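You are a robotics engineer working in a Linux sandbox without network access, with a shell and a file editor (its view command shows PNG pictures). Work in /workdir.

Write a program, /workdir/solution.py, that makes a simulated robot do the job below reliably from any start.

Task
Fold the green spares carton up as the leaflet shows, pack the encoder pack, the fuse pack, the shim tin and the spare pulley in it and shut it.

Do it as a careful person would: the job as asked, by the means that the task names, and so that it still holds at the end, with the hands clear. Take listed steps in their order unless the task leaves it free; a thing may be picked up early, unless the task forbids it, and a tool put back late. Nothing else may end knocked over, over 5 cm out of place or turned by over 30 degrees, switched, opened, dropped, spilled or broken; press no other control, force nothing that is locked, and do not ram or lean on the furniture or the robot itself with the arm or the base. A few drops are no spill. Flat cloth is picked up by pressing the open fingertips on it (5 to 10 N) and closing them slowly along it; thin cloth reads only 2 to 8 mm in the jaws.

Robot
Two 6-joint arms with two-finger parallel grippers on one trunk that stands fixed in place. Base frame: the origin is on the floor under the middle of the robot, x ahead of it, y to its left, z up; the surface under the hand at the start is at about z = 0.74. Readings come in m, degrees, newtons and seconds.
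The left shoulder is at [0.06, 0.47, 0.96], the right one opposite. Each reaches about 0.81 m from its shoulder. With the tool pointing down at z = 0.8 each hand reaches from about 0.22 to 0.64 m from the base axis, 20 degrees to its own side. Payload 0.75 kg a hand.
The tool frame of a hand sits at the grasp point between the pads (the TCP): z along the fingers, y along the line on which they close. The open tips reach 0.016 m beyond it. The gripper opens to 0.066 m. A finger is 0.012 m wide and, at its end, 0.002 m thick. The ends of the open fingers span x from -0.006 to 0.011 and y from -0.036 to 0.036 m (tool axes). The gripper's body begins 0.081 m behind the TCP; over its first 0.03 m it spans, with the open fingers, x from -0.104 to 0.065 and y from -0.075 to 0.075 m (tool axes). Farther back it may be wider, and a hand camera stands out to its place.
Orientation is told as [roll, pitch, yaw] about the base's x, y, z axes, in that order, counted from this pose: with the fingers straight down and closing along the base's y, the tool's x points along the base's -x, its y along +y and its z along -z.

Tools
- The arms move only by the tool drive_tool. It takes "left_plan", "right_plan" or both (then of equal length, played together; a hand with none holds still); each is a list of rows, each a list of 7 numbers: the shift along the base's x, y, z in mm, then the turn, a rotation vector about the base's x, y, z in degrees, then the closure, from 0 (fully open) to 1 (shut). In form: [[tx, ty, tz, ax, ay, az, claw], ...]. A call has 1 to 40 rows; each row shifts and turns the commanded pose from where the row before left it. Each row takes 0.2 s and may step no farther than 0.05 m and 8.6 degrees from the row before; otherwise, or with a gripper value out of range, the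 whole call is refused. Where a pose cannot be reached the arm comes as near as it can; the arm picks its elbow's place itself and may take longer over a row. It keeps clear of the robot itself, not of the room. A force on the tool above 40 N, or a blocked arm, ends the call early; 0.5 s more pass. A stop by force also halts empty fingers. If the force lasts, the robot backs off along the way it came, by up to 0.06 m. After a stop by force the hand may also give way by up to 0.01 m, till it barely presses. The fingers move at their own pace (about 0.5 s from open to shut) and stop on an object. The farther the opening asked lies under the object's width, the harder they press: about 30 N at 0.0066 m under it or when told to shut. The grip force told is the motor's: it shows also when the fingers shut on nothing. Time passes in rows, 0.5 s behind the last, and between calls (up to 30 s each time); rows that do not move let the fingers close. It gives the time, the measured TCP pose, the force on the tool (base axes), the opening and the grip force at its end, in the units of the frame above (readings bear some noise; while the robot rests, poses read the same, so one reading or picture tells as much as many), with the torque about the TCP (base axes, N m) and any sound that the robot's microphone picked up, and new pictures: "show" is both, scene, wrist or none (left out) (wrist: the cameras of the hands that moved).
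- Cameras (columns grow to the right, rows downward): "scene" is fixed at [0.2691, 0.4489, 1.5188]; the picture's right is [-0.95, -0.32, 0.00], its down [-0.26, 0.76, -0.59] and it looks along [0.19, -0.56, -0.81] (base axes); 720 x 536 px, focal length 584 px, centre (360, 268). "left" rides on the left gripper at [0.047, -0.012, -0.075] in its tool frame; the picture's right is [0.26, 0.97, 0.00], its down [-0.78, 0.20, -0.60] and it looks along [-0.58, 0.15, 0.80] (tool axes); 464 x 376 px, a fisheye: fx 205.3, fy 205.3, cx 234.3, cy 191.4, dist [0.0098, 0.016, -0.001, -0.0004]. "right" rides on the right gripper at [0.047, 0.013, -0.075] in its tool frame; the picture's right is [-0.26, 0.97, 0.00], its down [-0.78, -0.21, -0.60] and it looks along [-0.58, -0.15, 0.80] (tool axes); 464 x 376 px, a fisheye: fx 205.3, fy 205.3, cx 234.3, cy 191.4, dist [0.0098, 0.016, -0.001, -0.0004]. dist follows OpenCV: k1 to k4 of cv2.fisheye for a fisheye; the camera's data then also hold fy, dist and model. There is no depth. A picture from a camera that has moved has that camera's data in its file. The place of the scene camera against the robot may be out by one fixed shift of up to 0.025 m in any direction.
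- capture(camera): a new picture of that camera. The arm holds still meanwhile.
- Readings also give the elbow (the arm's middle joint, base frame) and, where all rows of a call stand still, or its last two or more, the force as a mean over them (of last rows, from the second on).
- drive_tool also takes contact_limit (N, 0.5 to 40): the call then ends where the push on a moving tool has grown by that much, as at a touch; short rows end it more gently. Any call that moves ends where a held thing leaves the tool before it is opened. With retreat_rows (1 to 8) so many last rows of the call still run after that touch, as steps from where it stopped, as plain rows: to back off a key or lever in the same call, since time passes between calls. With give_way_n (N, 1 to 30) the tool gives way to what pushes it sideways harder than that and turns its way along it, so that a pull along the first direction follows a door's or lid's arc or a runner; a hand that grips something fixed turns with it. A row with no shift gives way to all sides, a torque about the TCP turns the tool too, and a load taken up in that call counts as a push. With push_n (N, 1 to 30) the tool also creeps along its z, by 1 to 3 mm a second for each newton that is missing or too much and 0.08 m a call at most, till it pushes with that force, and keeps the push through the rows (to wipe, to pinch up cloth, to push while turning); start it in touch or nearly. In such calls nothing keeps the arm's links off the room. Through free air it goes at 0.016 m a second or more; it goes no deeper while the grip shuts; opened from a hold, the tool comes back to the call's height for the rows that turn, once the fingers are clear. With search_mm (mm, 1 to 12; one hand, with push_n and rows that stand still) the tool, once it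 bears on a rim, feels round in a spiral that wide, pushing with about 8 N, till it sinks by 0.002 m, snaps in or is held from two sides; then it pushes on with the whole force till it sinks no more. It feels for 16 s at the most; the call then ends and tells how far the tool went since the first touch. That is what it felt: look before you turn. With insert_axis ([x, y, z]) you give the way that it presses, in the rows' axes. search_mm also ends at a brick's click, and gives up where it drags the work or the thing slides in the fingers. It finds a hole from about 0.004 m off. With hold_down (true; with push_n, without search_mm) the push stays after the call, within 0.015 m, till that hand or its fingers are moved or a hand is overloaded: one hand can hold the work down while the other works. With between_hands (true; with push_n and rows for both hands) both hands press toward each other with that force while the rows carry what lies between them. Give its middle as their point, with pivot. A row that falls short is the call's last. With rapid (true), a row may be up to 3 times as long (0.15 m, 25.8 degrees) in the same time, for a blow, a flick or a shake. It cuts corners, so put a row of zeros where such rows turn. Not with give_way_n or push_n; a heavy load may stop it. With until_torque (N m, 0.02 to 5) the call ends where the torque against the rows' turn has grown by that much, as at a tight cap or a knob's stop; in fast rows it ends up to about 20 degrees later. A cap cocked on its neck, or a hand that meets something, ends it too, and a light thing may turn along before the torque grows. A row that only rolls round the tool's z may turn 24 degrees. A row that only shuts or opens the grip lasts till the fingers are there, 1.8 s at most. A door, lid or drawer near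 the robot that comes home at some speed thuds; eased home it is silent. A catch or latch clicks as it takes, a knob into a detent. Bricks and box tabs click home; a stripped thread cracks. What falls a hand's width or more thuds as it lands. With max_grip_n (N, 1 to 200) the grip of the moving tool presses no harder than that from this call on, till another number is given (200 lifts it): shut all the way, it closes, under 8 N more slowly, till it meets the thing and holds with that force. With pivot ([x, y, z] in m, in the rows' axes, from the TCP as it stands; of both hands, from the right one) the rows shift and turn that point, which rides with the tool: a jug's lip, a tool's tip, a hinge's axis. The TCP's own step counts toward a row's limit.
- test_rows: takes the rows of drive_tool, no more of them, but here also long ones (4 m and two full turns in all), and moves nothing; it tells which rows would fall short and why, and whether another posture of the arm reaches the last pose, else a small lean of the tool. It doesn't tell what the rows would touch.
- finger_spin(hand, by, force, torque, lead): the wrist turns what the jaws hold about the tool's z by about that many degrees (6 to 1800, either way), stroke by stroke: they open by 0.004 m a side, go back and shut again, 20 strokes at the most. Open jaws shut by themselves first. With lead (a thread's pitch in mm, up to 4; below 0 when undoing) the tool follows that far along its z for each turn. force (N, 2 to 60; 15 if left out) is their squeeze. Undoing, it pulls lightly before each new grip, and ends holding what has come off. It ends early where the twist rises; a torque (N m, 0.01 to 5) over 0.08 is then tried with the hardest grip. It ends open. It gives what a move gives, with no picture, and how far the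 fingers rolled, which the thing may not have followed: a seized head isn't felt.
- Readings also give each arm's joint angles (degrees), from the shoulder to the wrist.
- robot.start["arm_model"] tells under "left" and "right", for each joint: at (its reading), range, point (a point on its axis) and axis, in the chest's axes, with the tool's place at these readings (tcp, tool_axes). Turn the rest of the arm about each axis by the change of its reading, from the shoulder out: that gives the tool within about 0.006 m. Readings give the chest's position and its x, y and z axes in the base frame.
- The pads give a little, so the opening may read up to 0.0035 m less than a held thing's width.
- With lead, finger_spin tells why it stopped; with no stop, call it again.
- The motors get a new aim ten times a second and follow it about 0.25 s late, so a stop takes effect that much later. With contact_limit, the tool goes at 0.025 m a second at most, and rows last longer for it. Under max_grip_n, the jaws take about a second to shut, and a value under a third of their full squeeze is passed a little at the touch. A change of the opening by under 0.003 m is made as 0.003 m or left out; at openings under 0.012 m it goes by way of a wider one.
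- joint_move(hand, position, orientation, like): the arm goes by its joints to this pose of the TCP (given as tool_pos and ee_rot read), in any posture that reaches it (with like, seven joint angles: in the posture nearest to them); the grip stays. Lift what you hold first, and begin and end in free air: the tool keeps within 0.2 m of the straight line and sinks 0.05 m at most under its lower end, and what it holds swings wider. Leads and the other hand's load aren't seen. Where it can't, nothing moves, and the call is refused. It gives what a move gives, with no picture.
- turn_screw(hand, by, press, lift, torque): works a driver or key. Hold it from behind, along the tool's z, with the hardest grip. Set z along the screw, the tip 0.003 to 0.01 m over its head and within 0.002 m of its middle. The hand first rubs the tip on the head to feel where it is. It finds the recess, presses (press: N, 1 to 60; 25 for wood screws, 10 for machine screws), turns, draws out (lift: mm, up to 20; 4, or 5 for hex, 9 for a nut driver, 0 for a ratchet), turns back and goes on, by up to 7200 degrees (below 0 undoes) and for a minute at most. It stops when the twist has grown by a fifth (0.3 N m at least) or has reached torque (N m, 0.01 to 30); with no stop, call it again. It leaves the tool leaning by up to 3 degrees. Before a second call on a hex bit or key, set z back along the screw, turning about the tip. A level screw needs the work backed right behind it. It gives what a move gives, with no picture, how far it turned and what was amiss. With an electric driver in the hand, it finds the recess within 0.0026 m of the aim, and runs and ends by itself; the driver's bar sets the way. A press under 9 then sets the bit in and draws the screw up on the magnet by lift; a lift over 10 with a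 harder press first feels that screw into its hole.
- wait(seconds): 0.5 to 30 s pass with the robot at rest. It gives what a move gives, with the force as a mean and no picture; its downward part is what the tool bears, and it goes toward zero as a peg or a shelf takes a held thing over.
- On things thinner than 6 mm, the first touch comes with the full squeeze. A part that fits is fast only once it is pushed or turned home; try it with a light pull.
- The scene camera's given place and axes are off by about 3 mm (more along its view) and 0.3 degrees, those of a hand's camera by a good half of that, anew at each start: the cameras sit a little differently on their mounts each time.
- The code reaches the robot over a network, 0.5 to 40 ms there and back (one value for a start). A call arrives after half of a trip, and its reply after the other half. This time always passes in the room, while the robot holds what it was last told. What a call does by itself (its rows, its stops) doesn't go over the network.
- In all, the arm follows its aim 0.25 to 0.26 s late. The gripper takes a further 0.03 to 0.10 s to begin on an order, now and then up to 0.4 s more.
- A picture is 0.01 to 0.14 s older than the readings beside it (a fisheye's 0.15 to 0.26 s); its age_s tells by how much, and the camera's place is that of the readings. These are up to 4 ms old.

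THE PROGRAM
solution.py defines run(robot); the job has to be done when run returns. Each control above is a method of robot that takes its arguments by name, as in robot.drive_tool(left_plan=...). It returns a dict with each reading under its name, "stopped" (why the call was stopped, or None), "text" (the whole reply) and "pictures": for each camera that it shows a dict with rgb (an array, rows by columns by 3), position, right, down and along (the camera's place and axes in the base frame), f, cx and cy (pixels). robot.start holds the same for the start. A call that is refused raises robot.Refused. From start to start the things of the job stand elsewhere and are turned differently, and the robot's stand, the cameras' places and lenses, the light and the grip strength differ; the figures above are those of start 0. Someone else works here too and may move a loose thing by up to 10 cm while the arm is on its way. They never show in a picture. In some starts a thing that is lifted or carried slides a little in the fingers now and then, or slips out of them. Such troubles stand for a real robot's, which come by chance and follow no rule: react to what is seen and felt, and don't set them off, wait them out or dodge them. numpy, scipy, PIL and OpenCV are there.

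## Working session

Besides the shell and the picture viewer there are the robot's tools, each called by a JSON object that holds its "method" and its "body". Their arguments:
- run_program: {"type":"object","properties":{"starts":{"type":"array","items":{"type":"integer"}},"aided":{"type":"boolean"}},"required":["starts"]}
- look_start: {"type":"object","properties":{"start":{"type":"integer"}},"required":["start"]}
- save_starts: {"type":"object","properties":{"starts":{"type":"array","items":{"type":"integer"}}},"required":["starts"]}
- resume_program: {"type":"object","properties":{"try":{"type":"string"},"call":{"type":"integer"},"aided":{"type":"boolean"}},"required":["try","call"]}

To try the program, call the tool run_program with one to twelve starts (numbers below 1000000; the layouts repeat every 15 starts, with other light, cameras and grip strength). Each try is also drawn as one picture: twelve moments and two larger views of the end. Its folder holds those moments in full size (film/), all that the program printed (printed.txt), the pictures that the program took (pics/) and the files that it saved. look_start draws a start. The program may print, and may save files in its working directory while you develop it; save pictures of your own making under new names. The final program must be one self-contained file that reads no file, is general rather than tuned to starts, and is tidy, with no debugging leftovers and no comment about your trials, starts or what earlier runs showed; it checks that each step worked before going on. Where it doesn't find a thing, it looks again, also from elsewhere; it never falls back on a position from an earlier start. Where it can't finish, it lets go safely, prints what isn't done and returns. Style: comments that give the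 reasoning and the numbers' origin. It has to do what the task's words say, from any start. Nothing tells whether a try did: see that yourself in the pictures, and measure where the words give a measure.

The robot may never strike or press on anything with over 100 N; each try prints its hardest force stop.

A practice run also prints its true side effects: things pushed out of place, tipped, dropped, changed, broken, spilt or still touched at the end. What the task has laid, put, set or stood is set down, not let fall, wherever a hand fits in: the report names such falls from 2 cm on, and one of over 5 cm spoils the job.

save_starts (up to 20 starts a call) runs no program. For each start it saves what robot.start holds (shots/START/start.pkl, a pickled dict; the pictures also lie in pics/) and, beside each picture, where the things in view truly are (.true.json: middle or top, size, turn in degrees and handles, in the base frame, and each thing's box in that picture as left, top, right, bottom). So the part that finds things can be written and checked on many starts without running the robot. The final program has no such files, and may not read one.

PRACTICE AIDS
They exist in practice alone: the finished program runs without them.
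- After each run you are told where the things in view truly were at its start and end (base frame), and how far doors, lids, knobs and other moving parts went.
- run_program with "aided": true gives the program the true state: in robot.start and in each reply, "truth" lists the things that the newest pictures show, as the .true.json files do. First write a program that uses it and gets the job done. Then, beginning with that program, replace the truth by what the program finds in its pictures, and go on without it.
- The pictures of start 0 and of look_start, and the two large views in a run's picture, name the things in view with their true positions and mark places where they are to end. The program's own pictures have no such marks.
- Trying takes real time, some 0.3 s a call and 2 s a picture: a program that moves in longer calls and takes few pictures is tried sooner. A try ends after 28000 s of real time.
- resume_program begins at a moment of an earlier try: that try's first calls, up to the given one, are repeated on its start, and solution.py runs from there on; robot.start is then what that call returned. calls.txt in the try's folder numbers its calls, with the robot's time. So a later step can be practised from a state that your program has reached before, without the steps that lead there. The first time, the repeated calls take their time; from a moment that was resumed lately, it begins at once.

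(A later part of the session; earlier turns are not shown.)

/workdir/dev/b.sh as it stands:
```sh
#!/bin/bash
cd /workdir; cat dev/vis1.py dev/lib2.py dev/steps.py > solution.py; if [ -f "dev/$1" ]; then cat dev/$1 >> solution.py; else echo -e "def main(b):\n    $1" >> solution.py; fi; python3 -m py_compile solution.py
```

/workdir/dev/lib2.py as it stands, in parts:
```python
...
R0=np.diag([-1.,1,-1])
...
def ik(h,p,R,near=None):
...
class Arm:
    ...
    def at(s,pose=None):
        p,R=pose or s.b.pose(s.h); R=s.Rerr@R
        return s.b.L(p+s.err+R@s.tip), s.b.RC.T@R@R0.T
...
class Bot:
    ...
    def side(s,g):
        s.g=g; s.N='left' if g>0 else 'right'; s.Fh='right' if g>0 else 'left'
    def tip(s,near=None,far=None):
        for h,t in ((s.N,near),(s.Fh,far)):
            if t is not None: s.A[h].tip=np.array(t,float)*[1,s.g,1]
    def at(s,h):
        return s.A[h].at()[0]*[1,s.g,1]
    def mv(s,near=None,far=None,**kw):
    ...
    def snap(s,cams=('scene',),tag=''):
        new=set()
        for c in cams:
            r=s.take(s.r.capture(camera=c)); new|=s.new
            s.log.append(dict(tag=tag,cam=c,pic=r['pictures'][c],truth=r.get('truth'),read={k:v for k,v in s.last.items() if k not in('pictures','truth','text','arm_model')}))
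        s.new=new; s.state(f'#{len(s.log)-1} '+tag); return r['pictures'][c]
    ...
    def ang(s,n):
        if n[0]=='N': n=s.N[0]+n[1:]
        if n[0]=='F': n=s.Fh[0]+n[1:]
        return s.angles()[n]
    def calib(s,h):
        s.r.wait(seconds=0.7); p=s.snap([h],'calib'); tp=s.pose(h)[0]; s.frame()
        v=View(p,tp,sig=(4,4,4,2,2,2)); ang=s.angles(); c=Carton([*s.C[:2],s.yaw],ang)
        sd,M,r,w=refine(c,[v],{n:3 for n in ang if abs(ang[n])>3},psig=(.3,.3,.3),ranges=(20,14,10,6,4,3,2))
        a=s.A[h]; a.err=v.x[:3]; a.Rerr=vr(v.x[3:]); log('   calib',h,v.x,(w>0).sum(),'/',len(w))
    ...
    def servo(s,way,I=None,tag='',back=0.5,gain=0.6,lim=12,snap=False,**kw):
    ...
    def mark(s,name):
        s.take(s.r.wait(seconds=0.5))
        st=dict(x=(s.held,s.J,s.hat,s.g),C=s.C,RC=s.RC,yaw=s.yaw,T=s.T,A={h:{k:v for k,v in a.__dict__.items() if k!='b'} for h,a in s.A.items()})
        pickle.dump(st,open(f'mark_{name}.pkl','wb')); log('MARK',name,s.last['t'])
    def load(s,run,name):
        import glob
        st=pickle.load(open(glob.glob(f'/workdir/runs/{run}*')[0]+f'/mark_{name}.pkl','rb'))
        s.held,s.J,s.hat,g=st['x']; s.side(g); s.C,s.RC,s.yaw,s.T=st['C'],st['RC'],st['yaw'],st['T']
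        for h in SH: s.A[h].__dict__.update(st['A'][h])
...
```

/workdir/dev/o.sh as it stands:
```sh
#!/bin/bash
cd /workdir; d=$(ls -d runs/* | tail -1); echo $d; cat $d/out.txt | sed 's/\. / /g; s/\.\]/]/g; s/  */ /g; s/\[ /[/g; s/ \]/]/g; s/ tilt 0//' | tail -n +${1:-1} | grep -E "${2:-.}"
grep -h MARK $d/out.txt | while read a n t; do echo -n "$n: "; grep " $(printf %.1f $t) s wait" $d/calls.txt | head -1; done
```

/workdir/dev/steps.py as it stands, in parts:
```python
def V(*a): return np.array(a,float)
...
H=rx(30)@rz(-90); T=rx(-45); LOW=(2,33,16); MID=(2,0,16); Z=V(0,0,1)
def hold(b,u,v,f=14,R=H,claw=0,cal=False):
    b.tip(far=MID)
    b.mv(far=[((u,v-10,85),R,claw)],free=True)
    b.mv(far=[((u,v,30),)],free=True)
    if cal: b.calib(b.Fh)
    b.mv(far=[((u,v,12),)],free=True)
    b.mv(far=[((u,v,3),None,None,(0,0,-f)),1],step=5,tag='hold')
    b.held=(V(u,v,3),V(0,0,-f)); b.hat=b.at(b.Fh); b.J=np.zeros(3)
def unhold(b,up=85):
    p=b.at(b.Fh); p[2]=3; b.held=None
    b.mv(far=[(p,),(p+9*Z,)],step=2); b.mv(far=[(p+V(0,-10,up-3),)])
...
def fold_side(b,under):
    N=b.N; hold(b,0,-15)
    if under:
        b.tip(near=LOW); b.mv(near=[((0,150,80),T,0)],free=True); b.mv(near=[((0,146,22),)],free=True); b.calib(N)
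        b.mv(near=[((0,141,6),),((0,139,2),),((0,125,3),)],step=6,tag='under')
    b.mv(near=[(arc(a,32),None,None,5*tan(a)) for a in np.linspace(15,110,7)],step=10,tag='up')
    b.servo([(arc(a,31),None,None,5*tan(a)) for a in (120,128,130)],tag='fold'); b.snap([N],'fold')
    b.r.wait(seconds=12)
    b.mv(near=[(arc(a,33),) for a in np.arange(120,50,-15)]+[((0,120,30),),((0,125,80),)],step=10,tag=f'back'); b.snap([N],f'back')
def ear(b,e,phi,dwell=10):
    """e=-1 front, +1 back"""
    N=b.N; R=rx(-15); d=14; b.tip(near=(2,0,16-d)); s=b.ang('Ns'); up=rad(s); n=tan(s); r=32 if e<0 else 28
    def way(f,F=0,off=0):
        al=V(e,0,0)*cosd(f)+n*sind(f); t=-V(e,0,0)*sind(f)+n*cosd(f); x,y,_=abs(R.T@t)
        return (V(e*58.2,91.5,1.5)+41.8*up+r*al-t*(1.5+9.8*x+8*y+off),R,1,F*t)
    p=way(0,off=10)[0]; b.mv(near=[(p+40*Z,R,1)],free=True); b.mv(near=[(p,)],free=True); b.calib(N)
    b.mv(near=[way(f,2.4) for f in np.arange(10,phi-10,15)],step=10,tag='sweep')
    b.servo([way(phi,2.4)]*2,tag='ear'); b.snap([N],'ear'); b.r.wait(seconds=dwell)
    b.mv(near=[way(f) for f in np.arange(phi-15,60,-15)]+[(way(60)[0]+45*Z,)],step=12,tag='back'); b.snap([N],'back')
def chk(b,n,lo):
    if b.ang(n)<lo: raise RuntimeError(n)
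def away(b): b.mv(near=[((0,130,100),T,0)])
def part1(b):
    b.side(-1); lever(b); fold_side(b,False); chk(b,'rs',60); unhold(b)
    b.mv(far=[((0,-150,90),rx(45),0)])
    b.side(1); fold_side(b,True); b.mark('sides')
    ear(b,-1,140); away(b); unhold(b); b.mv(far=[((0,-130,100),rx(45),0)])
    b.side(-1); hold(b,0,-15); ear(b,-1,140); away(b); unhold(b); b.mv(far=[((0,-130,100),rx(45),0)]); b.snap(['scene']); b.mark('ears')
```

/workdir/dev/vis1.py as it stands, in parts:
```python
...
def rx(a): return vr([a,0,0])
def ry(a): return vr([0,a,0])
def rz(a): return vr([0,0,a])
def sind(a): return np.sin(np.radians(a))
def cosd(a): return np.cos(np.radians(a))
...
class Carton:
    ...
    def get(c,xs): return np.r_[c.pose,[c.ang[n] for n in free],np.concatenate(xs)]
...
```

```bash
cd /workdir && python3 - <<'E'
s=open('dev/steps.py').read()
s=s.replace("""    b.mv(far=[((u,v,3),None,None,(0,0,-f)),1],step=5,tag='hold')
    b.held=(V(u,v,3),V(0,0,-f)); b.hat""","""    b.mv(far=[((u,v,3),None,None,(0,0,-7)),1],step=5); z=b.at(b.Fh)[2]
    b.mv(far=[((u,v,z),None,None,(0,0,-f))],step=5,tag='hold')
    b.held=(V(u,v,z),V(0,0,-f)); b.hat""")
s=s.replace("p=b.at(b.Fh); p[2]=3; b.held=None","p=b.at(b.Fh); b.held=None").replace("def hold(b,u,v,f=14,R=H,claw=0,cal=False)","def hold(b,u,v,f=13,R=H,claw=0,cal=True)").replace("N=b.N; hold(b,0,-15)\n","N=b.N; hold(b,0,-15,cal=under)\n")
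open('dev/steps.py','w').write(s)
E
dev/b.sh 'part1(b)'
```

```text
(no output)
```

{"method": "run_program", "body": {"starts": [13], "aided": true}}

```text
start 13: the program ran to its end; ended at 192 s after 106 calls; force stops 0; side effects: none; picture: runs/024_start13/film.png
truly, at the start (base frame, m): green spares carton middle [0.401, -0.005, 0.741], turned -90.0 degrees; encoder pack middle [0.282, 0.165, 0.749], turned -58.0 degrees; green spares carton inside top [0.403, -0.005, 0.743], turned -90.0 degrees; fuse pack middle [0.343, -0.231, 0.749], turned -85.0 degrees; shim tin middle [0.512, -0.162, 0.749], turned 178.0 degrees; spare pulley middle [0.508, 0.212, 0.748], turned -80.0 degrees; green spares carton left front ear middle [0.315, 0.108, 0.741], turned to -0.0 degrees (shut 90.0, open 0.0); green spares carton left side middle [0.4, 0.109, 0.741], turned to 0.0 degrees (shut 90.0, open 0.0); green spares carton front wall middle [0.318, -0.005, 0.741], turned to -0.0 degrees (shut 90.0, open 0.0); green spares carton wall top middle [0.293, -0.005, 0.741], turned to -0.0 degrees (shut 90.0, open 0.0); green spares carton inner wall middle [0.269, -0.005, 0.741], turned to 0.0 degrees (shut 90.0, open 0.0); green spares carton left back ear middle [0.483, 0.109, 0.741], turned to 0.0 degrees (shut 90.0, open 0.0); green spares carton right front ear middle [0.316, -0.118, 0.741], turned to -0.0 degrees (shut 90.0, open 0.0); green spares carton right side middle [0.402, -0.118, 0.741], turned to 0.0 degrees (shut 90.0, open 0.0); yellow tray middle [0.405, 0.32, 0.752], turned -180.0 degrees; green spares carton back wall middle [0.484, -0.004, 0.741], turned to -0.0 degrees (shut 90.0, open 0.0)
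truly, at the end (base frame, m): green spares carton middle [0.422, -0.004, 0.742], turned -82.0 degrees; encoder pack middle [0.282, 0.165, 0.749], turned -58.0 degrees; green spares carton inside top [0.424, -0.004, 0.743], turned -82.0 degrees; fuse pack middle [0.343, -0.231, 0.749], turned -85.0 degrees; shim tin middle [0.512, -0.162, 0.749], turned 178.0 degrees; spare pulley middle [0.508, 0.212, 0.748], turned -80.0 degrees; green spares carton right side middle [0.435, -0.098, 0.763], turned to 80.7 degrees (shut 90.0, open 0.0); green spares carton left side middle [0.41, 0.09, 0.763], turned to 79.9 degrees (shut 90.0, open 0.0); green spares carton right front ear middle [0.35, -0.11, 0.763], turned to -0.2 degrees (shut 90.0, open 0.0); green spares carton left back ear middle [0.492, 0.102, 0.762], turned to -1.4 degrees (shut 90.0, open 0.0); green spares carton left front ear middle [0.325, 0.077, 0.763], turned to 3.5 degrees (shut 90.0, open 0.0); green spares carton right back ear middle [0.517, -0.088, 0.763], turned to -1.0 degrees (shut 90.0, open 0.0); green spares carton front wall middle [0.34, -0.015, 0.742], turned to 0.0 degrees (shut 90.0, open 0.0); green spares carton back wall middle [0.505, 0.007, 0.742], turned to -0.0 degrees (shut 90.0, open 0.0); green spares carton wall top middle [0.315, -0.019, 0.742], turned to -0.2 degrees (shut 90.0, open 0.0); green spares carton left lid wing middle [0.571, 0.119, 0.742], turned to 1.4 degrees (shut 90.0, open 0.0)
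truly, parts that move: green spares carton left front ear turns from 90 (shut) to 0 (open) degrees: -0 at the start, -1.4 to 15.9 on the way, 3.5 at the end; green spares carton left side turns from 90 (shut) to 0 (open) degrees: 0 at the start, 0 to 134.9 on the way, 79.9 at the end; green spares carton front wall turns from 90 (shut) to 0 (open) degrees: -0 at the start, -2.7 to 3.5 on the way, 0 at the end; green spares carton wall top turns from 90 (shut) to 0 (open) degrees: -0 at the start, -0.2 to 1.2 on the way, -0.2 at the end; green spares carton inner wall turns from 90 (shut) to 0 (open) degrees: 0 at the start, 0 to 1.6 on the way, 1 at the end; green spares carton left back ear turns from 90 (shut) to 0 (open) degrees: 0 at the start, -1.4 to 0.1 on the way, -1.4 at the end; green spares carton right front ear turns from 90 (shut) to 0 (open) degrees: -0 at the start, -3.6 to 14.4 on the way, -0.2 at the end; green spares carton right side turns from 90 (shut) to 0 (open) degrees: 0 at the start, 0 to 136.1 on the way, 80.7 at the end
```

```bash
cd /workdir && dev/o.sh 24
```

```text
runs/024_start13
 >> #6 fold c [2 1 1] 1 ls=15 fw=1 rfe=-1 rs=134
[77.0] back R p[-2.3 -124.6 75.9] e[-2.3 0.4 -4.1] F[3 2 -6] w66
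 >> #7 back c [2 1 1] 1 ls=15 fw=1 rfe=-1 rs=81 rbe=-1
 >> #8 calib c [2 1 2] 1 ls=15 fw=1 rfe=-1 rs=81 rbe=-1
 calib right [0.7 1.2 -0.5 -1.9 1.9 0.9] 128 / 151
[93.6] hold R p[1.8 -16.5 7.8] e[1.8 -1.5 0.2] F[4 4 9] w66
 >> #9 calib c [0 1 1] 0 ls=15 fw=1 rfe=-1 rs=81 rbe=-1
 calib left [-2.6 -2.6 -3.4 0.9 0.4 -1.2] 209 / 241
[99.0] under L p[4.9 123.7 4.8] e[4.9 -1.3 1.8] F[-6 5 4] w66
[101.0] up L p[0.8 75.6 33.1] e[0.8 -5 1.6] F[-5 8 4] w66
[101.8] fold0 I[0 0 0] L p[1 70.5 30] e[1 -5.5 1.7] F[-5 7 6] w66 R p[1.3 -18.4 8.1] e[1.3 -3.4 0.4] F[-2 -6 14] w66
[102.7] fold1 I[-3 4 3] L p[1.1 68.4 28.3] e[1.1 -4.1 2.3] F[-4 7 7] w66 R p[1.4 -18.3 8.1] e[1.4 -3.3 0.4] F[-3 -3 16] w66
[103.5] fold2 I[-5 7 4] L p[0 69.2 26.3] e[0 -2.4 1] F[-4 5 7] w66 R p[1.6 -18.4 8] e[1.6 -3.4 0.3] F[-5 -4 16] w66
 >> #10 fold c [-0 -1 1] 0 ls=133 rfe=-1 rs=81 rbe=-1
[119.5] back L p[2.3 122.7 78.9] e[2.3 -2.3 -1.1] F[2 -2 -5] w66
 >> #11 back c [-0 -1 1] 0 lfe=-1 ls=80 lbe=-1 rfe=-1 rs=81 rbe=-1
MARK sides 120.5
 >> #12 calib c [-0 -1 1] 0 lfe=-1 ls=80 lbe=-1 rfe=-1 rs=81 rbe=-1
 calib left [-0.6 -0.4 -3.4 0.8 -0.7 -1.3] 122 / 138
[127.2] sweep L p[-55.3 76.4 41.9] e[1.9 11.9 -6.8] F[-11 16 4] w0
[128.0] ear0 I[0 0 0] L p[-37.9 79.1 41.2] e[4.7 11.1 -6.9] F[-9 11 2] w0 R p[20.3 -31.9 8.8] e[20.3 -16.9 1.1] F[10 2 9] w65
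[128.9] ear1 I[-0 -3 2] L p[-37.4 78 41.5] e[5.2 9.9 -6.6] F[-7 11 1] w0 R p[16.8 -27.9 9.7] e[16.8 -12.9 2.1] F[9 -2 10] w65
 >> #13 ear c [20.7 -16.4 2] -4 tilt 1 lfe=16 ls=103 fw=-2 wt=1 iw=1 lbe=-1 rfe=-1 rs=81 bw=0 rbe=-1
[141.9] back L p[-86.6 78.1 87.6] e[-0.3 -0.2 -3.7] F[1 1 -5] w0
 >> #14 back c [7.9 -7.1 1] 2 lfe=4 ls=80 iw=1 lbe=-1 rfe=-1 rs=81 rbe=-1
 >> #15 calib c [6.9 -8.1 2] 2 lfe=4 ls=80 iw=1 lbe=-1 rfe=-1 rs=81 rbe=-1
 calib left [-3.2 0 -4.9 1.1 -1.1 -1] 149 / 170
[160.0] hold L p[1.4 15 3.5] e[1.4 0 -0.1] F[2 -2 15] w66
 >> #16 calib c [0.9 -1.1 1] 0 lfe=4 ls=80 iw=1 lbe=-1 rfe=-1 rs=81 rbe=-1
 calib right [-1.9 -1.2 -2.6 -1.4 2.4 -0.8] 125 / 134
[166.7] sweep R p[-50.8 -79 42.2] e[6.4 -15 -6.2] F[-11 -13 4] w0
[167.4] ear0 I[0 0 0] L p[14.2 26.9 4] e[14.2 11.9 0.3] F[-1 7 20] w66 R p[-39.7 -81.4 41.1] e[2.9 -13.9 -6.7] F[-11 -12 5] w0
[168.3] ear1 I[2 -4 0] L p[14.3 26.6 4.5] e[14.3 11.6 0.8] F[-3 16 22] w66 R p[-39.5 -79.9 41.3] e[3.1 -12.4 -6.5] F[-13 -15 4] w0
 >> #17 ear c [15.7 12.2 2] 6 tilt 1 lfe=4 ls=80 fw=-2 wt=1 iw=1 lbe=-1 rfe=14 rs=106 bw=1 rbe=-1
[181.3] back R p[-85.9 -77.9 88.9] e[0.4 0 -2.2] F[1 1 -6] w0
 >> #18 back c [12.5 9.4 1] 5 lfe=4 ls=80 iw=1 lbe=-1 rs=81 rbe=-1
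 >> #19 c [11.5 8.4 2] 5 lfe=4 ls=80 iw=1 lbe=-1 rs=81 rbe=-1 llw=1
MARK ears 191.7
sides: 67 120.5 s wait
ears: 106 191.7 s wait
```

```bash
cd /workdir
python3 - <<'E'
import pickle,numpy as np
s=pickle.load(open('shots/13/start.pkl','rb'))
for h in ('left','right'):
    m=s['arm_model'][h]; print(h,[(j.get('range')) for j in (m['joints'] if isinstance(m,dict) and 'joints' in m else m)])
exec(open('dev/vis1.py').read()+open('dev/lib2.py').read())
for h,g in (('left',1),('right',-1)):
  for yaw in (-180,-135,-90,-45,0,45,90,135):
    R=rz(g*yaw)@R0; print(h,yaw,ik(h,np.array([340,g*60,770.]),R))
E
```

```text
Traceback (most recent call last):
  File "<stdin>", line 4, in <module>
AttributeError: 'str' object has no attribute 'get'
```

```bash
cd /workdir && python3 - <<'E'
import pickle,numpy as np
s=pickle.load(open('shots/13/start.pkl','rb'))
m=s['arm_model']['left']; print({k:(v if k in('range',) else '') for k,v in m.items()}, s['arm_model']['right']['range'])
exec(open('dev/vis1.py').read()+open('dev/lib2.py').read())
for h,g in (('left',1),('right',-1)):
  print(h,[round(ik(h,np.array([340,g*60,770.]),rz(g*yaw)@R0)[5]) for yaw in (-180,-135,-90,-45,0,45,90,135)])
E
```

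```text
{'at': '', 'range': [[-175.0, 175.0], [-104.0, 70.0], [0.0, 0.0], [2.0, 178.0], [-175.0, 175.0], [-105.0, 126.0], [-175.0, 175.0]], 'point': '', 'axis': '', 'slides': '', 'tcp': '', 'tool_axes': ''} [[-175.0, 175.0], [-104.0, 70.0], [0.0, 0.0], [2.0, 178.0], [-175.0, 175.0], [-105.0, 126.0], [-175.0, 175.0]]
left [-124, -79, -34, 11, 56, 101, 146, -169]
right [-124, -79, -34, 11, 56, 101, 146, -169]
```

```bash
cd /workdir && python3 - <<'E'
s=open('dev/steps.py').read()
a=s.index('def ear(b'); e=s.index('def chk')
s=s[:a]+'''def ear(b,e,phi=135,dwell=9,y0=0,ymax=95):
    """e=-1 front, +1 back"""
    N=b.N; w=28; c=1-w/66; b.tip(near=(1,w/2*cosd(y0),16)); r=42 if e<0 else 37
    def way(f,F=0,off=0,z=12):
        al=V(e*cosd(f),-sind(f),0); t=V(-e*sind(f),-cosd(f),0); y=min(0.7*f,ymax)
        return (V(e*58.2,92.5,z)+r*al-t*(1.5+9*sind(f-y)+off),rz(y0-e*y),c,F*t)
    b.mv(near=[way(0,off=12,z=75)],free=True); b.mv(near=[way(0,off=12,z=55)],free=True); b.calib(N)
    b.mv(near=[way(0,off=12),way(0,1)],step=12,tag='down')
    b.mv(near=[way(f,2) for f in np.arange(10,phi-5,15)],step=10,turn=8,tag='sweep')
    b.servo([way(phi,2)]*2,tag='ear'); b.snap([N],'ear'); b.r.wait(seconds=dwell)
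    b.mv(near=[way(f) for f in np.arange(phi-15,75,-15)]+[way(78,off=8),way(78,off=8,z=70)],step=12,turn=8,tag='back'); b.snap([N],'back')
'''+s[e:]
s=s.replace("    ear(b,-1,140); away(b); unhold(b); b.mv(far=[((0,-130,100),rx(45),0)])\n    b.side(-1); hold(b,0,-15); ear(b,-1,140);","    part2(b)\ndef part2(b):\n    ear(b,-1); away(b); unhold(b); b.mv(far=[((0,-130,100),rx(45),0)])\n    b.side(-1); hold(b,0,-25); ear(b,-1);")
open('dev/steps.py','w').write(s)
E
dev/b.sh "b.load('024','sides'); part2(b)"
```

```text
(no output)
```

{"method": "resume_program", "body": {"try": "024_start13", "call": 67, "aided": true}}

```text
start 13: the program ran to its end; ended at 200 s after 41 calls; force stops 0; side effects: none; picture: runs/025_start13/film.png
truly, at the start (base frame, m): green spares carton middle [0.401, -0.005, 0.741], turned -90.0 degrees; encoder pack middle [0.282, 0.165, 0.749], turned -58.0 degrees; green spares carton inside top [0.403, -0.005, 0.743], turned -90.0 degrees; fuse pack middle [0.343, -0.231, 0.749], turned -85.0 degrees; shim tin middle [0.512, -0.162, 0.749], turned 178.0 degrees; spare pulley middle [0.508, 0.212, 0.748], turned -80.0 degrees; green spares carton left front ear middle [0.315, 0.108, 0.741], turned to -0.0 degrees (shut 90.0, open 0.0); green spares carton left side middle [0.4, 0.109, 0.741], turned to 0.0 degrees (shut 90.0, open 0.0); green spares carton front wall middle [0.318, -0.005, 0.741], turned to -0.0 degrees (shut 90.0, open 0.0); green spares carton wall top middle [0.293, -0.005, 0.741], turned to -0.0 degrees (shut 90.0, open 0.0); green spares carton inner wall middle [0.269, -0.005, 0.741], turned to 0.0 degrees (shut 90.0, open 0.0); green spares carton left back ear middle [0.483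, 0.109, 0.741], turned to 0.0 degrees (shut 90.0, open 0.0); green spares carton right front ear middle [0.316, -0.118, 0.741], turned to -0.0 degrees (shut 90.0, open 0.0); green spares carton right side middle [0.402, -0.118, 0.741], turned to 0.0 degrees (shut 90.0, open 0.0); yellow tray middle [0.405, 0.32, 0.752], turned -180.0 degrees; green spares carton back wall middle [0.484, -0.004, 0.741], turned to -0.0 degrees (shut 90.0, open 0.0)
truly, at the end (base frame, m): green spares carton middle [0.403, -0.007, 0.742], turned -89.0 degrees; encoder pack middle [0.282, 0.165, 0.749], turned -58.0 degrees; green spares carton inside top [0.405, -0.007, 0.743], turned -89.0 degrees; fuse pack middle [0.343, -0.231, 0.749], turned -85.0 degrees; shim tin middle [0.512, -0.162, 0.749], turned 178.0 degrees; spare pulley middle [0.508, 0.212, 0.748], turned -80.0 degrees; green spares carton left side middle [0.401, 0.089, 0.763], turned to 78.4 degrees (shut 90.0, open 0.0); green spares carton right side middle [0.405, -0.103, 0.763], turned to 78.0 degrees (shut 90.0, open 0.0); green spares carton right front ear middle [0.342, -0.078, 0.768], turned to 81.1 degrees (shut 90.0, open 0.0); green spares carton left back ear middle [0.484, 0.091, 0.762], turned to -1.4 degrees (shut 90.0, open 0.0); green spares carton left front ear middle [0.339, 0.061, 0.768], turned to 81.1 degrees (shut 90.0, open 0.0); green spares carton right back ear middle [0.488, -0.102, 0.762], turned to -1.0 degrees (shut 90.0, open 0.0); green spares carton back wall middle [0.486, -0.005, 0.742], turned to -0.0 degrees (shut 90.0, open 0.0); green spares carton front wall middle [0.32, -0.009, 0.742], turned to 0.3 degrees (shut 90.0, open 0.0); green spares carton left lid wing middle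 [0.565, 0.099, 0.742], turned to 1.4 degrees (shut 90.0, open 0.0); green spares carton wall top middle [0.295, -0.009, 0.742], turned to -0.0 degrees (shut 90.0, open 0.0)
truly, parts that move: green spares carton left front ear turns from 90 (shut) to 0 (open) degrees: -0 at the start, -1.4 to 138 on the way, 81.1 at the end; green spares carton left side turns from 90 (shut) to 0 (open) degrees: 0 at the start, 0 to 134.9 on the way, 78.4 at the end; green spares carton front wall turns from 90 (shut) to 0 (open) degrees: -0 at the start, -0 to 3.5 on the way, 0.3 at the end; green spares carton wall top turns from 90 (shut) to 0 (open) degrees: -0 at the start, -0 to -0 on the way, -0 at the end; green spares carton inner wall turns from 90 (shut) to 0 (open) degrees: 0 at the start, 0 to 0 on the way, -0 at the end; green spares carton left back ear turns from 90 (shut) to 0 (open) degrees: 0 at the start, -1.4 to 0.1 on the way, -1.4 at the end; green spares carton right front ear turns from 90 (shut) to 0 (open) degrees: -0 at the start, -3.6 to 140.7 on the way, 81.1 at the end; green spares carton right side turns from 90 (shut) to 0 (open) degrees: 0 at the start, 0 to 136.1 on the way, 78 at the end
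```

```bash
cd /workdir && dev/o.sh
```

```text
runs/025_start13
 >> #0 calib c [-0 -1 1] 0 lfe=-1 ls=80 lbe=-1 rfe=-1 rs=81 rbe=-1
 calib left [1.9 0.1 -0.5 1.5 -0.9 -0.8] 212 / 221
[126.5] down L p[-102.9 92.9 11.7] e[-2.7 -1.1 -0.3] F[-5 8 2] w28
!! near sweep {'hands': -4}
[130.2] sweep L p[-42.3 57.1 10] e[4.1 5.5 -2] F[-8 10 2] w28
!! near ear0 I[0 0 0] {'hands': -3}
[131.3] ear0 I[0 0 0] L p[-30.4 63.8 10.4] e[3.2 6.2 -1.6] F[-6 6 2] w28 R p[2.3 -17.3 8] e[2.3 -2.3 0.4] F[7 5 8] w66
!! near ear1 I[0 -2 -0] {'hands': -3}
[132.1] ear1 I[0 -2 -0] L p[-30.1 63.2 10.4] e[3.6 5.6 -1.6] F[-5 5 2] w28 R p[2.3 -17.4 8] e[2.3 -2.4 0.4] F[5 2 9] w66
 >> #1 ear c [1 1 1] 0 lfe=138 ls=79 lbe=-1 rfe=-1 rs=81 rbe=-1
!! near back {'hands': -4}
[144.8] back L p[-80.8 55.5 65] e[-1 1.4 -5] F[0 -0 -5] w28
 >> #2 back c [0 0 1] 0 lfe=81 ls=78 lbe=-1 rfe=-1 rs=81 rbe=-1
!! near {'hands': 3}
 >> #3 calib c [-1 -2 2] 0 lfe=81 ls=78 lbe=-1 rfe=-1 rs=81 rbe=-1
 calib left [-2.8 0.6 -4.8 1.1 -0.9 -1.1] 144 / 156
[164.3] hold L p[0 25.6 3.4] e[0 0.6 -0.2] F[-3 4 17] w66
 >> #4 calib c [1 -1 1] 0 lfe=81 ls=78 lbe=-1 rfe=-1 rs=81 rbe=-1
 calib right [2.3 -6.2 -1.9 -2.1 0.6 -1.8] 215 / 225
[170.2] down R p[-100.8 -94 12.5] e[-0.6 0 0.5] F[-5 -8 2] w28
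!! near sweep {'hands': -3}
[173.9] sweep R p[-43.2 -57.4 9.7] e[3.2 -5.8 -2.3] F[-4 -5 2] w28
!! near ear0 I[0 0 0] {'hands': -4}
[175.0] ear0 I[0 0 0] L p[-0.8 26.4 3.4] e[-0.8 1.4 -0.2] F[-3 3 18] w66 R p[-30.2 -63.9 8.8] e[3.5 -6.2 -3.2] F[-4 -4 2] w28
!! near ear1 I[-0 -1 1] {'hands': 3}
[175.8] ear1 I[-0 -1 1] L p[-0.8 26.4 3.3] e[-0.8 1.4 -0.2] F[-8 8 21] w66 R p[-30.1 -63.3 9.6] e[3.6 -5.7 -2.4] F[-6 -8 2] w28
 >> #5 ear c [0 0 1] 0 lfe=81 ls=78 lbe=-1 rfe=139 rs=79 rbe=-1
!! near back {'hands': -4}
[188.6] back R p[-79.1 -55.8 64.5] e[0.6 -1.6 -5.5] F[1 2 -6] w28
 >> #6 back c [0 0 1] 0 lfe=81 ls=78 lbe=-1 rfe=81 rs=78 rbe=-1
 >> #7 c [0 0 2] 0 lfe=81 ls=78 lbe=-1 rfe=81 rs=78 rbe=-1 llw=1
MARK ears 200.0
ears: 108 200.0 s wait
```

```bash
cd /workdir
cat >> dev/steps.py <<'E'
def roll_up(b,tip,R,d):
    """far hand pinches its side wall and rolls the carton up; the near finger goes to tip from direction d"""
    N,Fh=b.N,b.Fh; b.tip(near=LOW,far=MID); s=b.ang('Fs')
    b.mv(near=[(tip+25*d+75*Z,R,0)],free=True); b.mv(near=[(tip+25*d+20*Z,)],free=True); b.calib(N)
    def grip(roll,r=22,c=1): return (V(15,-91.5,1.5)+rx(roll)@V(0,-r*cosd(s),r*sind(s)),rx(roll+90-s),c)
    b.mv(far=[grip(0,95,.5)],free=True); b.mv(far=[grip(0,60,.5)],free=True); b.calib(Fh)
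    b.mv(far=[grip(0,c=.5),grip(0),3],step=15,tag='pinch')
    b.mv(far=[grip(10),grip(24)],tag='roll'); b.snap([N],'roll')
    b.mv(near=[(tip+25*d+4*Z,),(tip,)],step=10,tag='under')
    b.mv(far=[grip(14),grip(14,c=.5),2,grip(10,80,.5)],step=15,tag='free'); b.snap([N],'free')
def front_up(b):
    N=b.N; R=rx(-48); roll_up(b,V(-140,72,4),R,V(0,1,0)); hold(b,10,-15)
    def way(a,F=4.5,r=70): return (V(-61.5-r*cosd(a)-1.5*sind(a)-12,72,1.5+r*sind(a)-1.5*cosd(a)-12),None,None,F*V(sind(a),0,cosd(a)))
    b.mv(near=[way(a) for a in (20,30,45,60)],step=10,tag='up'); b.snap([N],'up')
    b.servo([way(a) for a in (75,88,92)],tag='fw'); b.snap([N],'fw'); b.r.wait(seconds=9)
    b.mv(near=[way(a,0) for a in (80,65,50,42)]+[(way(42)[0]+V(0,35,20),)],step=12,tag='back'); b.snap([N,'scene'],'back')
def roll_over(b,v=35):
    N=b.N; R=rz(90); b.tip(near=(1,0,16)); a0=b.ang('fw')
    def lean(a,F=0,w=44,out=0): return (V(-61.5-91*cosd(a)-1.5*sind(a)-7-w/2-out,v,1.5+91*sind(a)-12),R,1-w/66,F*V(sind(a),0,cosd(a)))
    def over(t,w,F):
        wt=min(.6*t,90); P=V(-61.5,v,44.5)+6.9*V(sind(wt),0,cosd(wt))+32*V(sind(t),0,cosd(t))+1.5*V(-cosd(t),0,sind(t))
        return (P-V(w/2+2*(t<90)+max(0,23-t)*.2,0,0),R,1-w/66,F*V(cosd(t),0,-sind(t)))
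    p=lean(a0,out=12)[0]; b.mv(near=[(p+50*Z,R,1/3)],free=True); b.mv(near=[(p,)],free=True); b.calib(N)
    b.mv(near=[lean(a,3) for a in np.arange(a0,90,10)],step=10,tag='lean')
    I=b.servo([over(t,44,8) for t in (10,25,45)],tag='over'); b.snap([N],'over')
    I=b.servo([over(t,44,9) for t in (65,85,105)],I,tag='over'); b.snap([N],'over')
    I=b.servo([over(t,w,F) for t,w,F in ((125,38,8),(140,32,6))],I,tag='over'); b.snap([N],'over')
    b.mv(near=[over(160,22,2),2],tag='over'); b.snap([N],'over')
    p=over(180,10,0)[0]; b.mv(near=[(p,R,1),4],tag='shut'); b.snap([N],'shut')
    b.mv(near=[(p,R,.55),3,(p+70*Z,)],tag='open'); b.snap([N,'scene'],'open')
def part3(b):
    b.side(1); front_up(b); b.mark('front'); part4(b)
def part4(b):
    unhold(b,40); hold(b,30,-30,f=15,cal=False); roll_over(b); b.mark('locked')
E
dev/b.sh "b.load('025','ears'); part3(b)"
```

```text
(no output)
```

{"method": "resume_program", "body": {"try": "025_start13", "call": 108, "aided": true}}

```text
start 13: the program ran to its end; ended at 276 s after 63 calls; force stops 0; side effects: kit box is still touched; kit box back is still touched; picture: runs/026_start13/film.png
truly, at the start (base frame, m): green spares carton middle [0.401, -0.005, 0.741], turned -90.0 degrees; encoder pack middle [0.282, 0.165, 0.749], turned -58.0 degrees; green spares carton inside top [0.403, -0.005, 0.743], turned -90.0 degrees; fuse pack middle [0.343, -0.231, 0.749], turned -85.0 degrees; shim tin middle [0.512, -0.162, 0.749], turned 178.0 degrees; spare pulley middle [0.508, 0.212, 0.748], turned -80.0 degrees; green spares carton left front ear middle [0.315, 0.108, 0.741], turned to -0.0 degrees (shut 90.0, open 0.0); green spares carton left side middle [0.4, 0.109, 0.741],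 turned to 0.0 degrees (shut 90.0, open 0.0); green spares carton front wall middle [0.318, -0.005, 0.741], turned to -0.0 degrees (shut 90.0, open 0.0); green spares carton wall top middle [0.293, -0.005, 0.741], turned to -0.0 degrees (shut 90.0, open 0.0); green spares carton inner wall middle [0.269, -0.005, 0.741], turned to 0.0 degrees (shut 90.0, open 0.0); green spares carton left back ear middle [0.483, 0.109, 0.741], turned to 0.0 degrees (shut 90.0, open 0.0); green spares carton right front ear middle [0.316, -0.118, 0.741], turned to -0.0 degrees (shut 90.0, open 0.0); green spares carton right side middle [0.402, -0.118, 0.741], turned to 0.0 degrees (shut 90.0, open 0.0); yellow tray middle [0.405, 0.32, 0.752], turned -180.0 degrees; green spares carton back wall middle [0.484, -0.004, 0.741], turned to -0.0 degrees (shut 90.0, open 0.0)
truly, at the end (base frame, m): green spares carton middle [0.389, -0.003, 0.741], turned -86.0 degrees; encoder pack middle [0.282, 0.165, 0.749], turned -58.0 degrees; green spares carton inside top [0.39, -0.003, 0.743], turned -86.0 degrees; fuse pack middle [0.343, -0.231, 0.749], turned -85.0 degrees; shim tin middle [0.512, -0.162, 0.749], turned 178.0 degrees; spare pulley middle [0.508, 0.212, 0.748], turned -80.0 degrees; green spares carton back wall middle [0.472, 0.002, 0.741], turned to 0.0 degrees (shut 90.0, open 0.0); green spares carton right side middle [0.395, -0.103, 0.761], turned to 65.1 degrees (shut 90.0, open 0.0); green spares carton right back ear middle [0.477, -0.098, 0.761], turned to -1.0 degrees (shut 90.0, open 0.0); green spares carton right front ear middle [0.331, -0.083, 0.772], turned to 80.9 degrees (shut 90.0, open 0.0); green spares carton front wall middle [0.306, -0.008, 0.742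], turned to 0.0 degrees (shut 90.0, open 0.0); green spares carton left front ear middle [0.322, 0.063, 0.768], turned to 81.0 degrees (shut 90.0, open 0.0); green spares carton left side middle [0.383, 0.093, 0.763], turned to 78.4 degrees (shut 90.0, open 0.0); green spares carton lid middle [0.55, 0.007, 0.741], turned to 0.0 degrees (shut 90.0, open 0.0); green spares carton wall top middle [0.281, -0.009, 0.742], turned to -0.0 degrees (shut 90.0, open 0.0); green spares carton left back ear middle [0.465, 0.098, 0.762], turned to -1.3 degrees (shut 90.0, open 0.0)
truly, parts that move: green spares carton left front ear turns from 90 (shut) to 0 (open) degrees: -0 at the start, -1.4 to 138 on the way, 81 at the end; green spares carton left side turns from 90 (shut) to 0 (open) degrees: 0 at the start, 0 to 82.1 on the way, 78.4 at the end; green spares carton front wall turns from 90 (shut) to 0 (open) degrees: -0 at the start, -1.6 to 0.3 on the way, 0 at the end; green spares carton wall top turns from 90 (shut) to 0 (open) degrees: -0 at the start, -0 to 0.4 on the way, -0 at the end; green spares carton inner wall turns from 90 (shut) to 0 (open) degrees: 0 at the start, 0 to 0.7 on the way, 0 at the end; green spares carton left back ear turns from 90 (shut) to 0 (open) degrees: 0 at the start, -1.4 to 0 on the way, -1.3 at the end; green spares carton right front ear turns from 90 (shut) to 0 (open) degrees: -0 at the start, -1 to 140.7 on the way, 80.9 at the end; green spares carton right side turns from 90 (shut) to 0 (open) degrees: 0 at the start, 0 to 85.7 on the way, 65.1 at the end
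```

```bash
cd /workdir && dev/o.sh
```

```text
runs/026_start13
 >> #0 calib c [0 0 2] 0 lfe=81 ls=78 lbe=-1 rfe=81 rs=78 rbe=-1
 calib left [-4.7 -2.6 -2.2 0.8 0 -1.6] 310 / 358
 >> #1 calib c [0 0 2] 0 lfe=81 ls=78 rfe=81 rs=78 rbe=-1
 calib right [-0.5 -3.5 -2.5 -1.8 2 -1.3] 118 / 124
[211.1] pinch R p[14.4 -96.9 21.1] e[-0.6 -0.8 -1.9] F[2 1 5] w2
[212.7] roll R p[13.6 -104 18.1] e[-1.4 0.5 -1.2] F[1 0 2] w2
 >> #2 roll c [-7.9 6.1 5] 2 tilt 1 lfe=81 ls=78 rfe=81 rs=52 rbe=-1
[214.3] under L p[-134.7 71.7 5.6] e[5.3 -0.3 1.6] F[-2 6 6] w66
[216.9] free R p[14 -121.4 72.4] e[-1 0.1 -3.2] F[-0 0 -6] w33
 >> #3 free c [-6.9 3.1 2] 2 lfe=81 ls=78 fw=-2 iw=1 rfe=81 rs=65 rbe=-1
 >> #4 calib c [-6.9 3.1 2] 2 lfe=81 ls=78 fw=-2 iw=1 lbe=-1 rfe=81 rs=65 rbe=-1
 calib right [-0.8 0.2 -2.8 -1.5 2.2 0.2] 138 / 152
[226.2] hold R p[10.6 -17.7 5.4] e[0.6 -2.7 0.2] F[3 3 8] w66
[228.6] up L p[-92.2 73.4 53.9] e[17.6 1.4 4.5] F[1 -1 -5] w66
 >> #5 up c [0.1 1 1] 0 lfe=81 ls=78 lbe=-1 rfe=81 rs=65 rbe=-1
[229.4] fw0 I[0 0 0] L p[-73.8 76.1 60.3] e[19.3 4.1 3.5] F[-1 -0 -4] w66 R p[10 -18.2 5.6] e[-0 -3.2 0.5] F[6 5 9] w66
[230.2] fw1 I[-4 1 1] L p[-70.4 73.2 60] e[7.1 1.2 0.5] F[-6 5 2] w66 R p[9.8 -18.5 5.6] e[-0.2 -3.5 0.5] F[1 2 9] w66
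[230.9] fw2 I[-6 3 2] L p[-70.3 72.3 60.1] e[2.2 0.3 0.6] F[-6 5 3] w66 R p[9.8 -18.6 5.6] e[-0.2 -3.6 0.5] F[-1 1 8] w66
 >> #6 fw c [0.1 1 1] 1 lfe=81 ls=78 lbe=-1 rfe=81 rs=65 rbe=-1
[243.3] back L p[-120.9 104.5 57.1] e[5.6 -2.5 1.8] F[4 -5 -6] w66
 >> #8 back c [0.1 1 1] 1 lfe=81 ls=78 lbe=-1 rfe=81 rs=65 rbe=-1
MARK front 244.4
[252.5] hold R p[30.6 -30.1 5.4] e[0.6 -0.1 0.1] F[9 7 9] w66
!! near {'left platform': -14}
!! near {'left platform': -29}
 >> #9 calib c [-2.1 -1.9 1] 0 lfe=81 ls=78 rfe=81 rs=65 rbe=-1
 calib left [-0.3 1.1 -1.9 0.7 -0.3 -1.6] 137 / 207
!! near lean {'left platform': -19}
[261.6] lean L p[-58.4 63.5 137.5] e[49.4 28.5 58.4] F[-5 7 -1] w44
[262.6] over0 I[0 0 0] L p[-15.1 74.3 139.9] e[68.2 39.3 56.8] F[-6 7 -1] w44 R p[27.3 -31.2 5.1] e[-2.7 -1.2 -0.2] F[11 6 12] w66
[263.7] over1 I[1 -7 -9] L p[-16.8 69.9 126.9] e[54.7 34.9 46.1] F[-5 6 2] w44 R p[26.7 -30.5 5.2] e[-3.3 -0.5 -0.2] F[4 -5 11] w66
[264.5] over2 I[1 -7 -9] L p[-13.6 68.5 117.1] e[47.2 33.5 42.7] F[-5 6 -0] w44 R p[23.1 -26.1 5.5] e[-6.9 3.9 0.2] F[2 -3 9] w66
 >> #10 over c [-7.9 2.4 1] 0 lfe=81 ls=78 lbe=-1 rfe=81 rs=65 rbe=-1
[265.2] over0 I[2 -8 -9] L p[-13.2 65.8 104.2] e[39.6 30.8 39.4] F[-5 6 1] w44 R p[22.7 -25.6 5.6] e[-7.3 4.4 0.3] F[-5 -7 9] w66
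[266.0] over1 I[2 -8 -9] L p[-18.4 60.1 93.5] e[30 25.1 40.4] F[-2 2 2] w44 R p[23.2 -24.5 5.5] e[-6.8 5.5 0.2] F[-8 -6 7] w66
[266.7] over2 I[3 -7 -9] L p[-25.2 53.8 83.8] e[20.8 18.8 43] F[1 -1 3] w44 R p[23.7 -24.3 5.7] e[-6.3 5.7 0.4] F[-5 -4 7] w66
 >> #11 over c [-7.8 4.4 1] 1 lfe=81 ls=78 lbe=-1 rfe=81 rs=65 rbe=-1
[268.0] over0 I[3 -7 -9] L p[-35.6 54.8 69.5] e[11.2 19.8 40.3] F[2 -2 4] w38 R p[25.8 -24.6 5.9] e[-4.2 5.4 0.5] F[-4 -2 6] w66
[269.3] over1 I[3 -7 -9] L p[-36.3 52.9 66.7] e[12.6 17.9 45] F[2 -1 3] w32 R p[26.4 -25.1 5.7] e[-3.6 4.9 0.4] F[-5 -2 4] w66
 >> #12 over c [-5.8 3.3 1] 1 lfe=81 ls=78 lbe=-1 rfe=81 rs=65 rbe=-1
[270.9] over L p[-28.4 57.3 65.8] e[24.8 22.3 50.9] F[2 -2 1] w22
 >> #13 over c [-5.8 3.3 1] 1 lfe=81 ls=78 lbe=-1 rfe=81 rs=65 rbe=-1
[272.5] shut L p[-25.1 57.7 67] e[33 22.7 54.5] F[5 -8 -5] w0
 >> #14 shut c [-4.8 3.3 1] 1 lfe=81 ls=78 lbe=-1 rfe=81 rs=65 rbe=-1
[274.7] open L p[-23.8 56.7 138] e[34.3 21.7 55.5] F[-0 -1 -5] w30
 >> #16 open c [-4.8 3.3 1] 1 lfe=81 ls=78 lbe=-1 rfe=81 rs=65 rbe=-1
MARK locked 275.8
front: 140 244.4 s wait
locked: 171 275.8 s wait
```

```bash
cd /workdir
python3 - <<'E'
s=open('dev/steps.py').read()
a=s.index('    def grip(roll'); e=s.index('def front_up')
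s=s[:a]+'''    def grip(up,r=24,c=1):
        Q=ry(up/4.2); return (V(200,0,0)+Q@V(-235,-91.5-r*cosd(s),1.5+r*sind(s)),Q@rx(90-s+min(up/3,6)),c)
    b.mv(far=[grip(0,95,.5)],free=True); b.mv(far=[grip(0,60,.5)],free=True); b.calib(Fh)
    b.mv(far=[grip(0,c=.5),grip(0),3],step=15,tag='pinch')
    b.mv(far=[grip(28)],step=10,tag='lift'); b.snap([N],'lift')
    b.mv(near=[(tip+25*d+4*Z,),(tip,)],step=10,tag='under')
    b.mv(far=[grip(2),grip(2,c=.5),2,grip(0,80,.5)],step=12,tag='free'); b.snap([N],'free')
'''+s[e:]
s=s.replace("front_up(b); b.mark('front'); part4(b)","front_up(b); b.mark('front'); chk(b,'fw',45); part4(b)")
open('dev/steps.py','w').write(s)
E
dev/b.sh "b.load('025','ears'); part3(b)"
```

```text
(no output)
```

{"method": "resume_program", "body": {"try": "025_start13", "call": 108, "aided": true}}

```text
start 13: the program ran to its end; ended at 266 s after 50 calls; force stops 1, the hardest at 42 N; side effects: kit box inner is still touched; picture: runs/027_start13/film.png
truly, at the start (base frame, m): green spares carton middle [0.401, -0.005, 0.741], turned -90.0 degrees; encoder pack middle [0.282, 0.165, 0.749], turned -58.0 degrees; green spares carton inside top [0.403, -0.005, 0.743], turned -90.0 degrees; fuse pack middle [0.343, -0.231, 0.749], turned -85.0 degrees; shim tin middle [0.512, -0.162, 0.749], turned 178.0 degrees; spare pulley middle [0.508, 0.212, 0.748], turned -80.0 degrees; green spares carton left front ear middle [0.315, 0.108, 0.741], turned to -0.0 degrees (shut 90.0, open 0.0); green spares carton left side middle [0.4, 0.109, 0.741], turned to 0.0 degrees (shut 90.0, open 0.0); green spares carton front wall middle [0.318, -0.005, 0.741], turned to -0.0 degrees (shut 90.0, open 0.0); green spares carton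 wall top middle [0.293, -0.005, 0.741], turned to -0.0 degrees (shut 90.0, open 0.0); green spares carton inner wall middle [0.269, -0.005, 0.741], turned to 0.0 degrees (shut 90.0, open 0.0); green spares carton left back ear middle [0.483, 0.109, 0.741], turned to 0.0 degrees (shut 90.0, open 0.0); green spares carton right front ear middle [0.316, -0.118, 0.741], turned to -0.0 degrees (shut 90.0, open 0.0); green spares carton right side middle [0.402, -0.118, 0.741], turned to 0.0 degrees (shut 90.0, open 0.0); yellow tray middle [0.405, 0.32, 0.752], turned -180.0 degrees; green spares carton back wall middle [0.484, -0.004, 0.741], turned to -0.0 degrees (shut 90.0, open 0.0)
truly, at the end (base frame, m): green spares carton middle [0.416, -0.019, 0.741], turned -92.0 degrees; encoder pack middle [0.282, 0.165, 0.749], turned -58.0 degrees; green spares carton inside top [0.418, -0.019, 0.743], turned -92.0 degrees; fuse pack middle [0.343, -0.231, 0.749], turned -85.0 degrees; shim tin middle [0.512, -0.162, 0.749], turned 178.0 degrees; spare pulley middle [0.508, 0.212, 0.748], turned -80.0 degrees; green spares carton inner wall middle [0.375, -0.017, 0.808], turned to 6.6 degrees (shut 90.0, open 0.0); green spares carton wall top middle [0.362, -0.017, 0.787], turned to 17.6 degrees (shut 90.0, open 0.0); green spares carton right side middle [0.413, -0.116, 0.762], turned to 74.6 degrees (shut 90.0, open 0.0); green spares carton front wall middle [0.358, -0.017, 0.763], turned to 98.0 degrees (shut 90.0, open 0.0); green spares carton back wall middle [0.5, -0.022, 0.741], turned to 0.0 degrees (shut 90.0, open 0.0); green spares carton left front ear middle [0.376, 0.059, 0.769], turned to 123.5 degrees (shut 90.0, open 0.0); green spares carton right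 front ear middle [0.373, -0.095, 0.768], turned to 130.5 degrees (shut 90.0, open 0.0); green spares carton right back ear middle [0.496, -0.119, 0.762], turned to -1.0 degrees (shut 90.0, open 0.0); green spares carton left side middle [0.42, 0.079, 0.762], turned to 72.2 degrees (shut 90.0, open 0.0); green spares carton lid middle [0.578, -0.024, 0.742], turned to 0.0 degrees (shut 90.0, open 0.0)
truly, parts that move: green spares carton left front ear turns from 90 (shut) to 0 (open) degrees: -0 at the start, -0 to 124.5 on the way, 123.5 at the end; green spares carton left side turns from 90 (shut) to 0 (open) degrees: 0 at the start, 0 to 78.4 on the way, 72.2 at the end; green spares carton front wall turns from 90 (shut) to 0 (open) degrees: -0 at the start, -0 to 98 on the way, 98 at the end; green spares carton wall top turns from 90 (shut) to 0 (open) degrees: -0 at the start, -0 to 18.9 on the way, 17.6 at the end; green spares carton inner wall turns from 90 (shut) to 0 (open) degrees: 0 at the start, -0.2 to 9.6 on the way, 6.6 at the end; green spares carton left back ear turns from 90 (shut) to 0 (open) degrees: 0 at the start, -1.4 to 0 on the way, -1.4 at the end; green spares carton right front ear turns from 90 (shut) to 0 (open) degrees: -0 at the start, -0 to 130.5 on the way, 130.5 at the end; green spares carton right side turns from 90 (shut) to 0 (open) degrees: 0 at the start, 0 to 78.1 on the way, 74.6 at the end
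```

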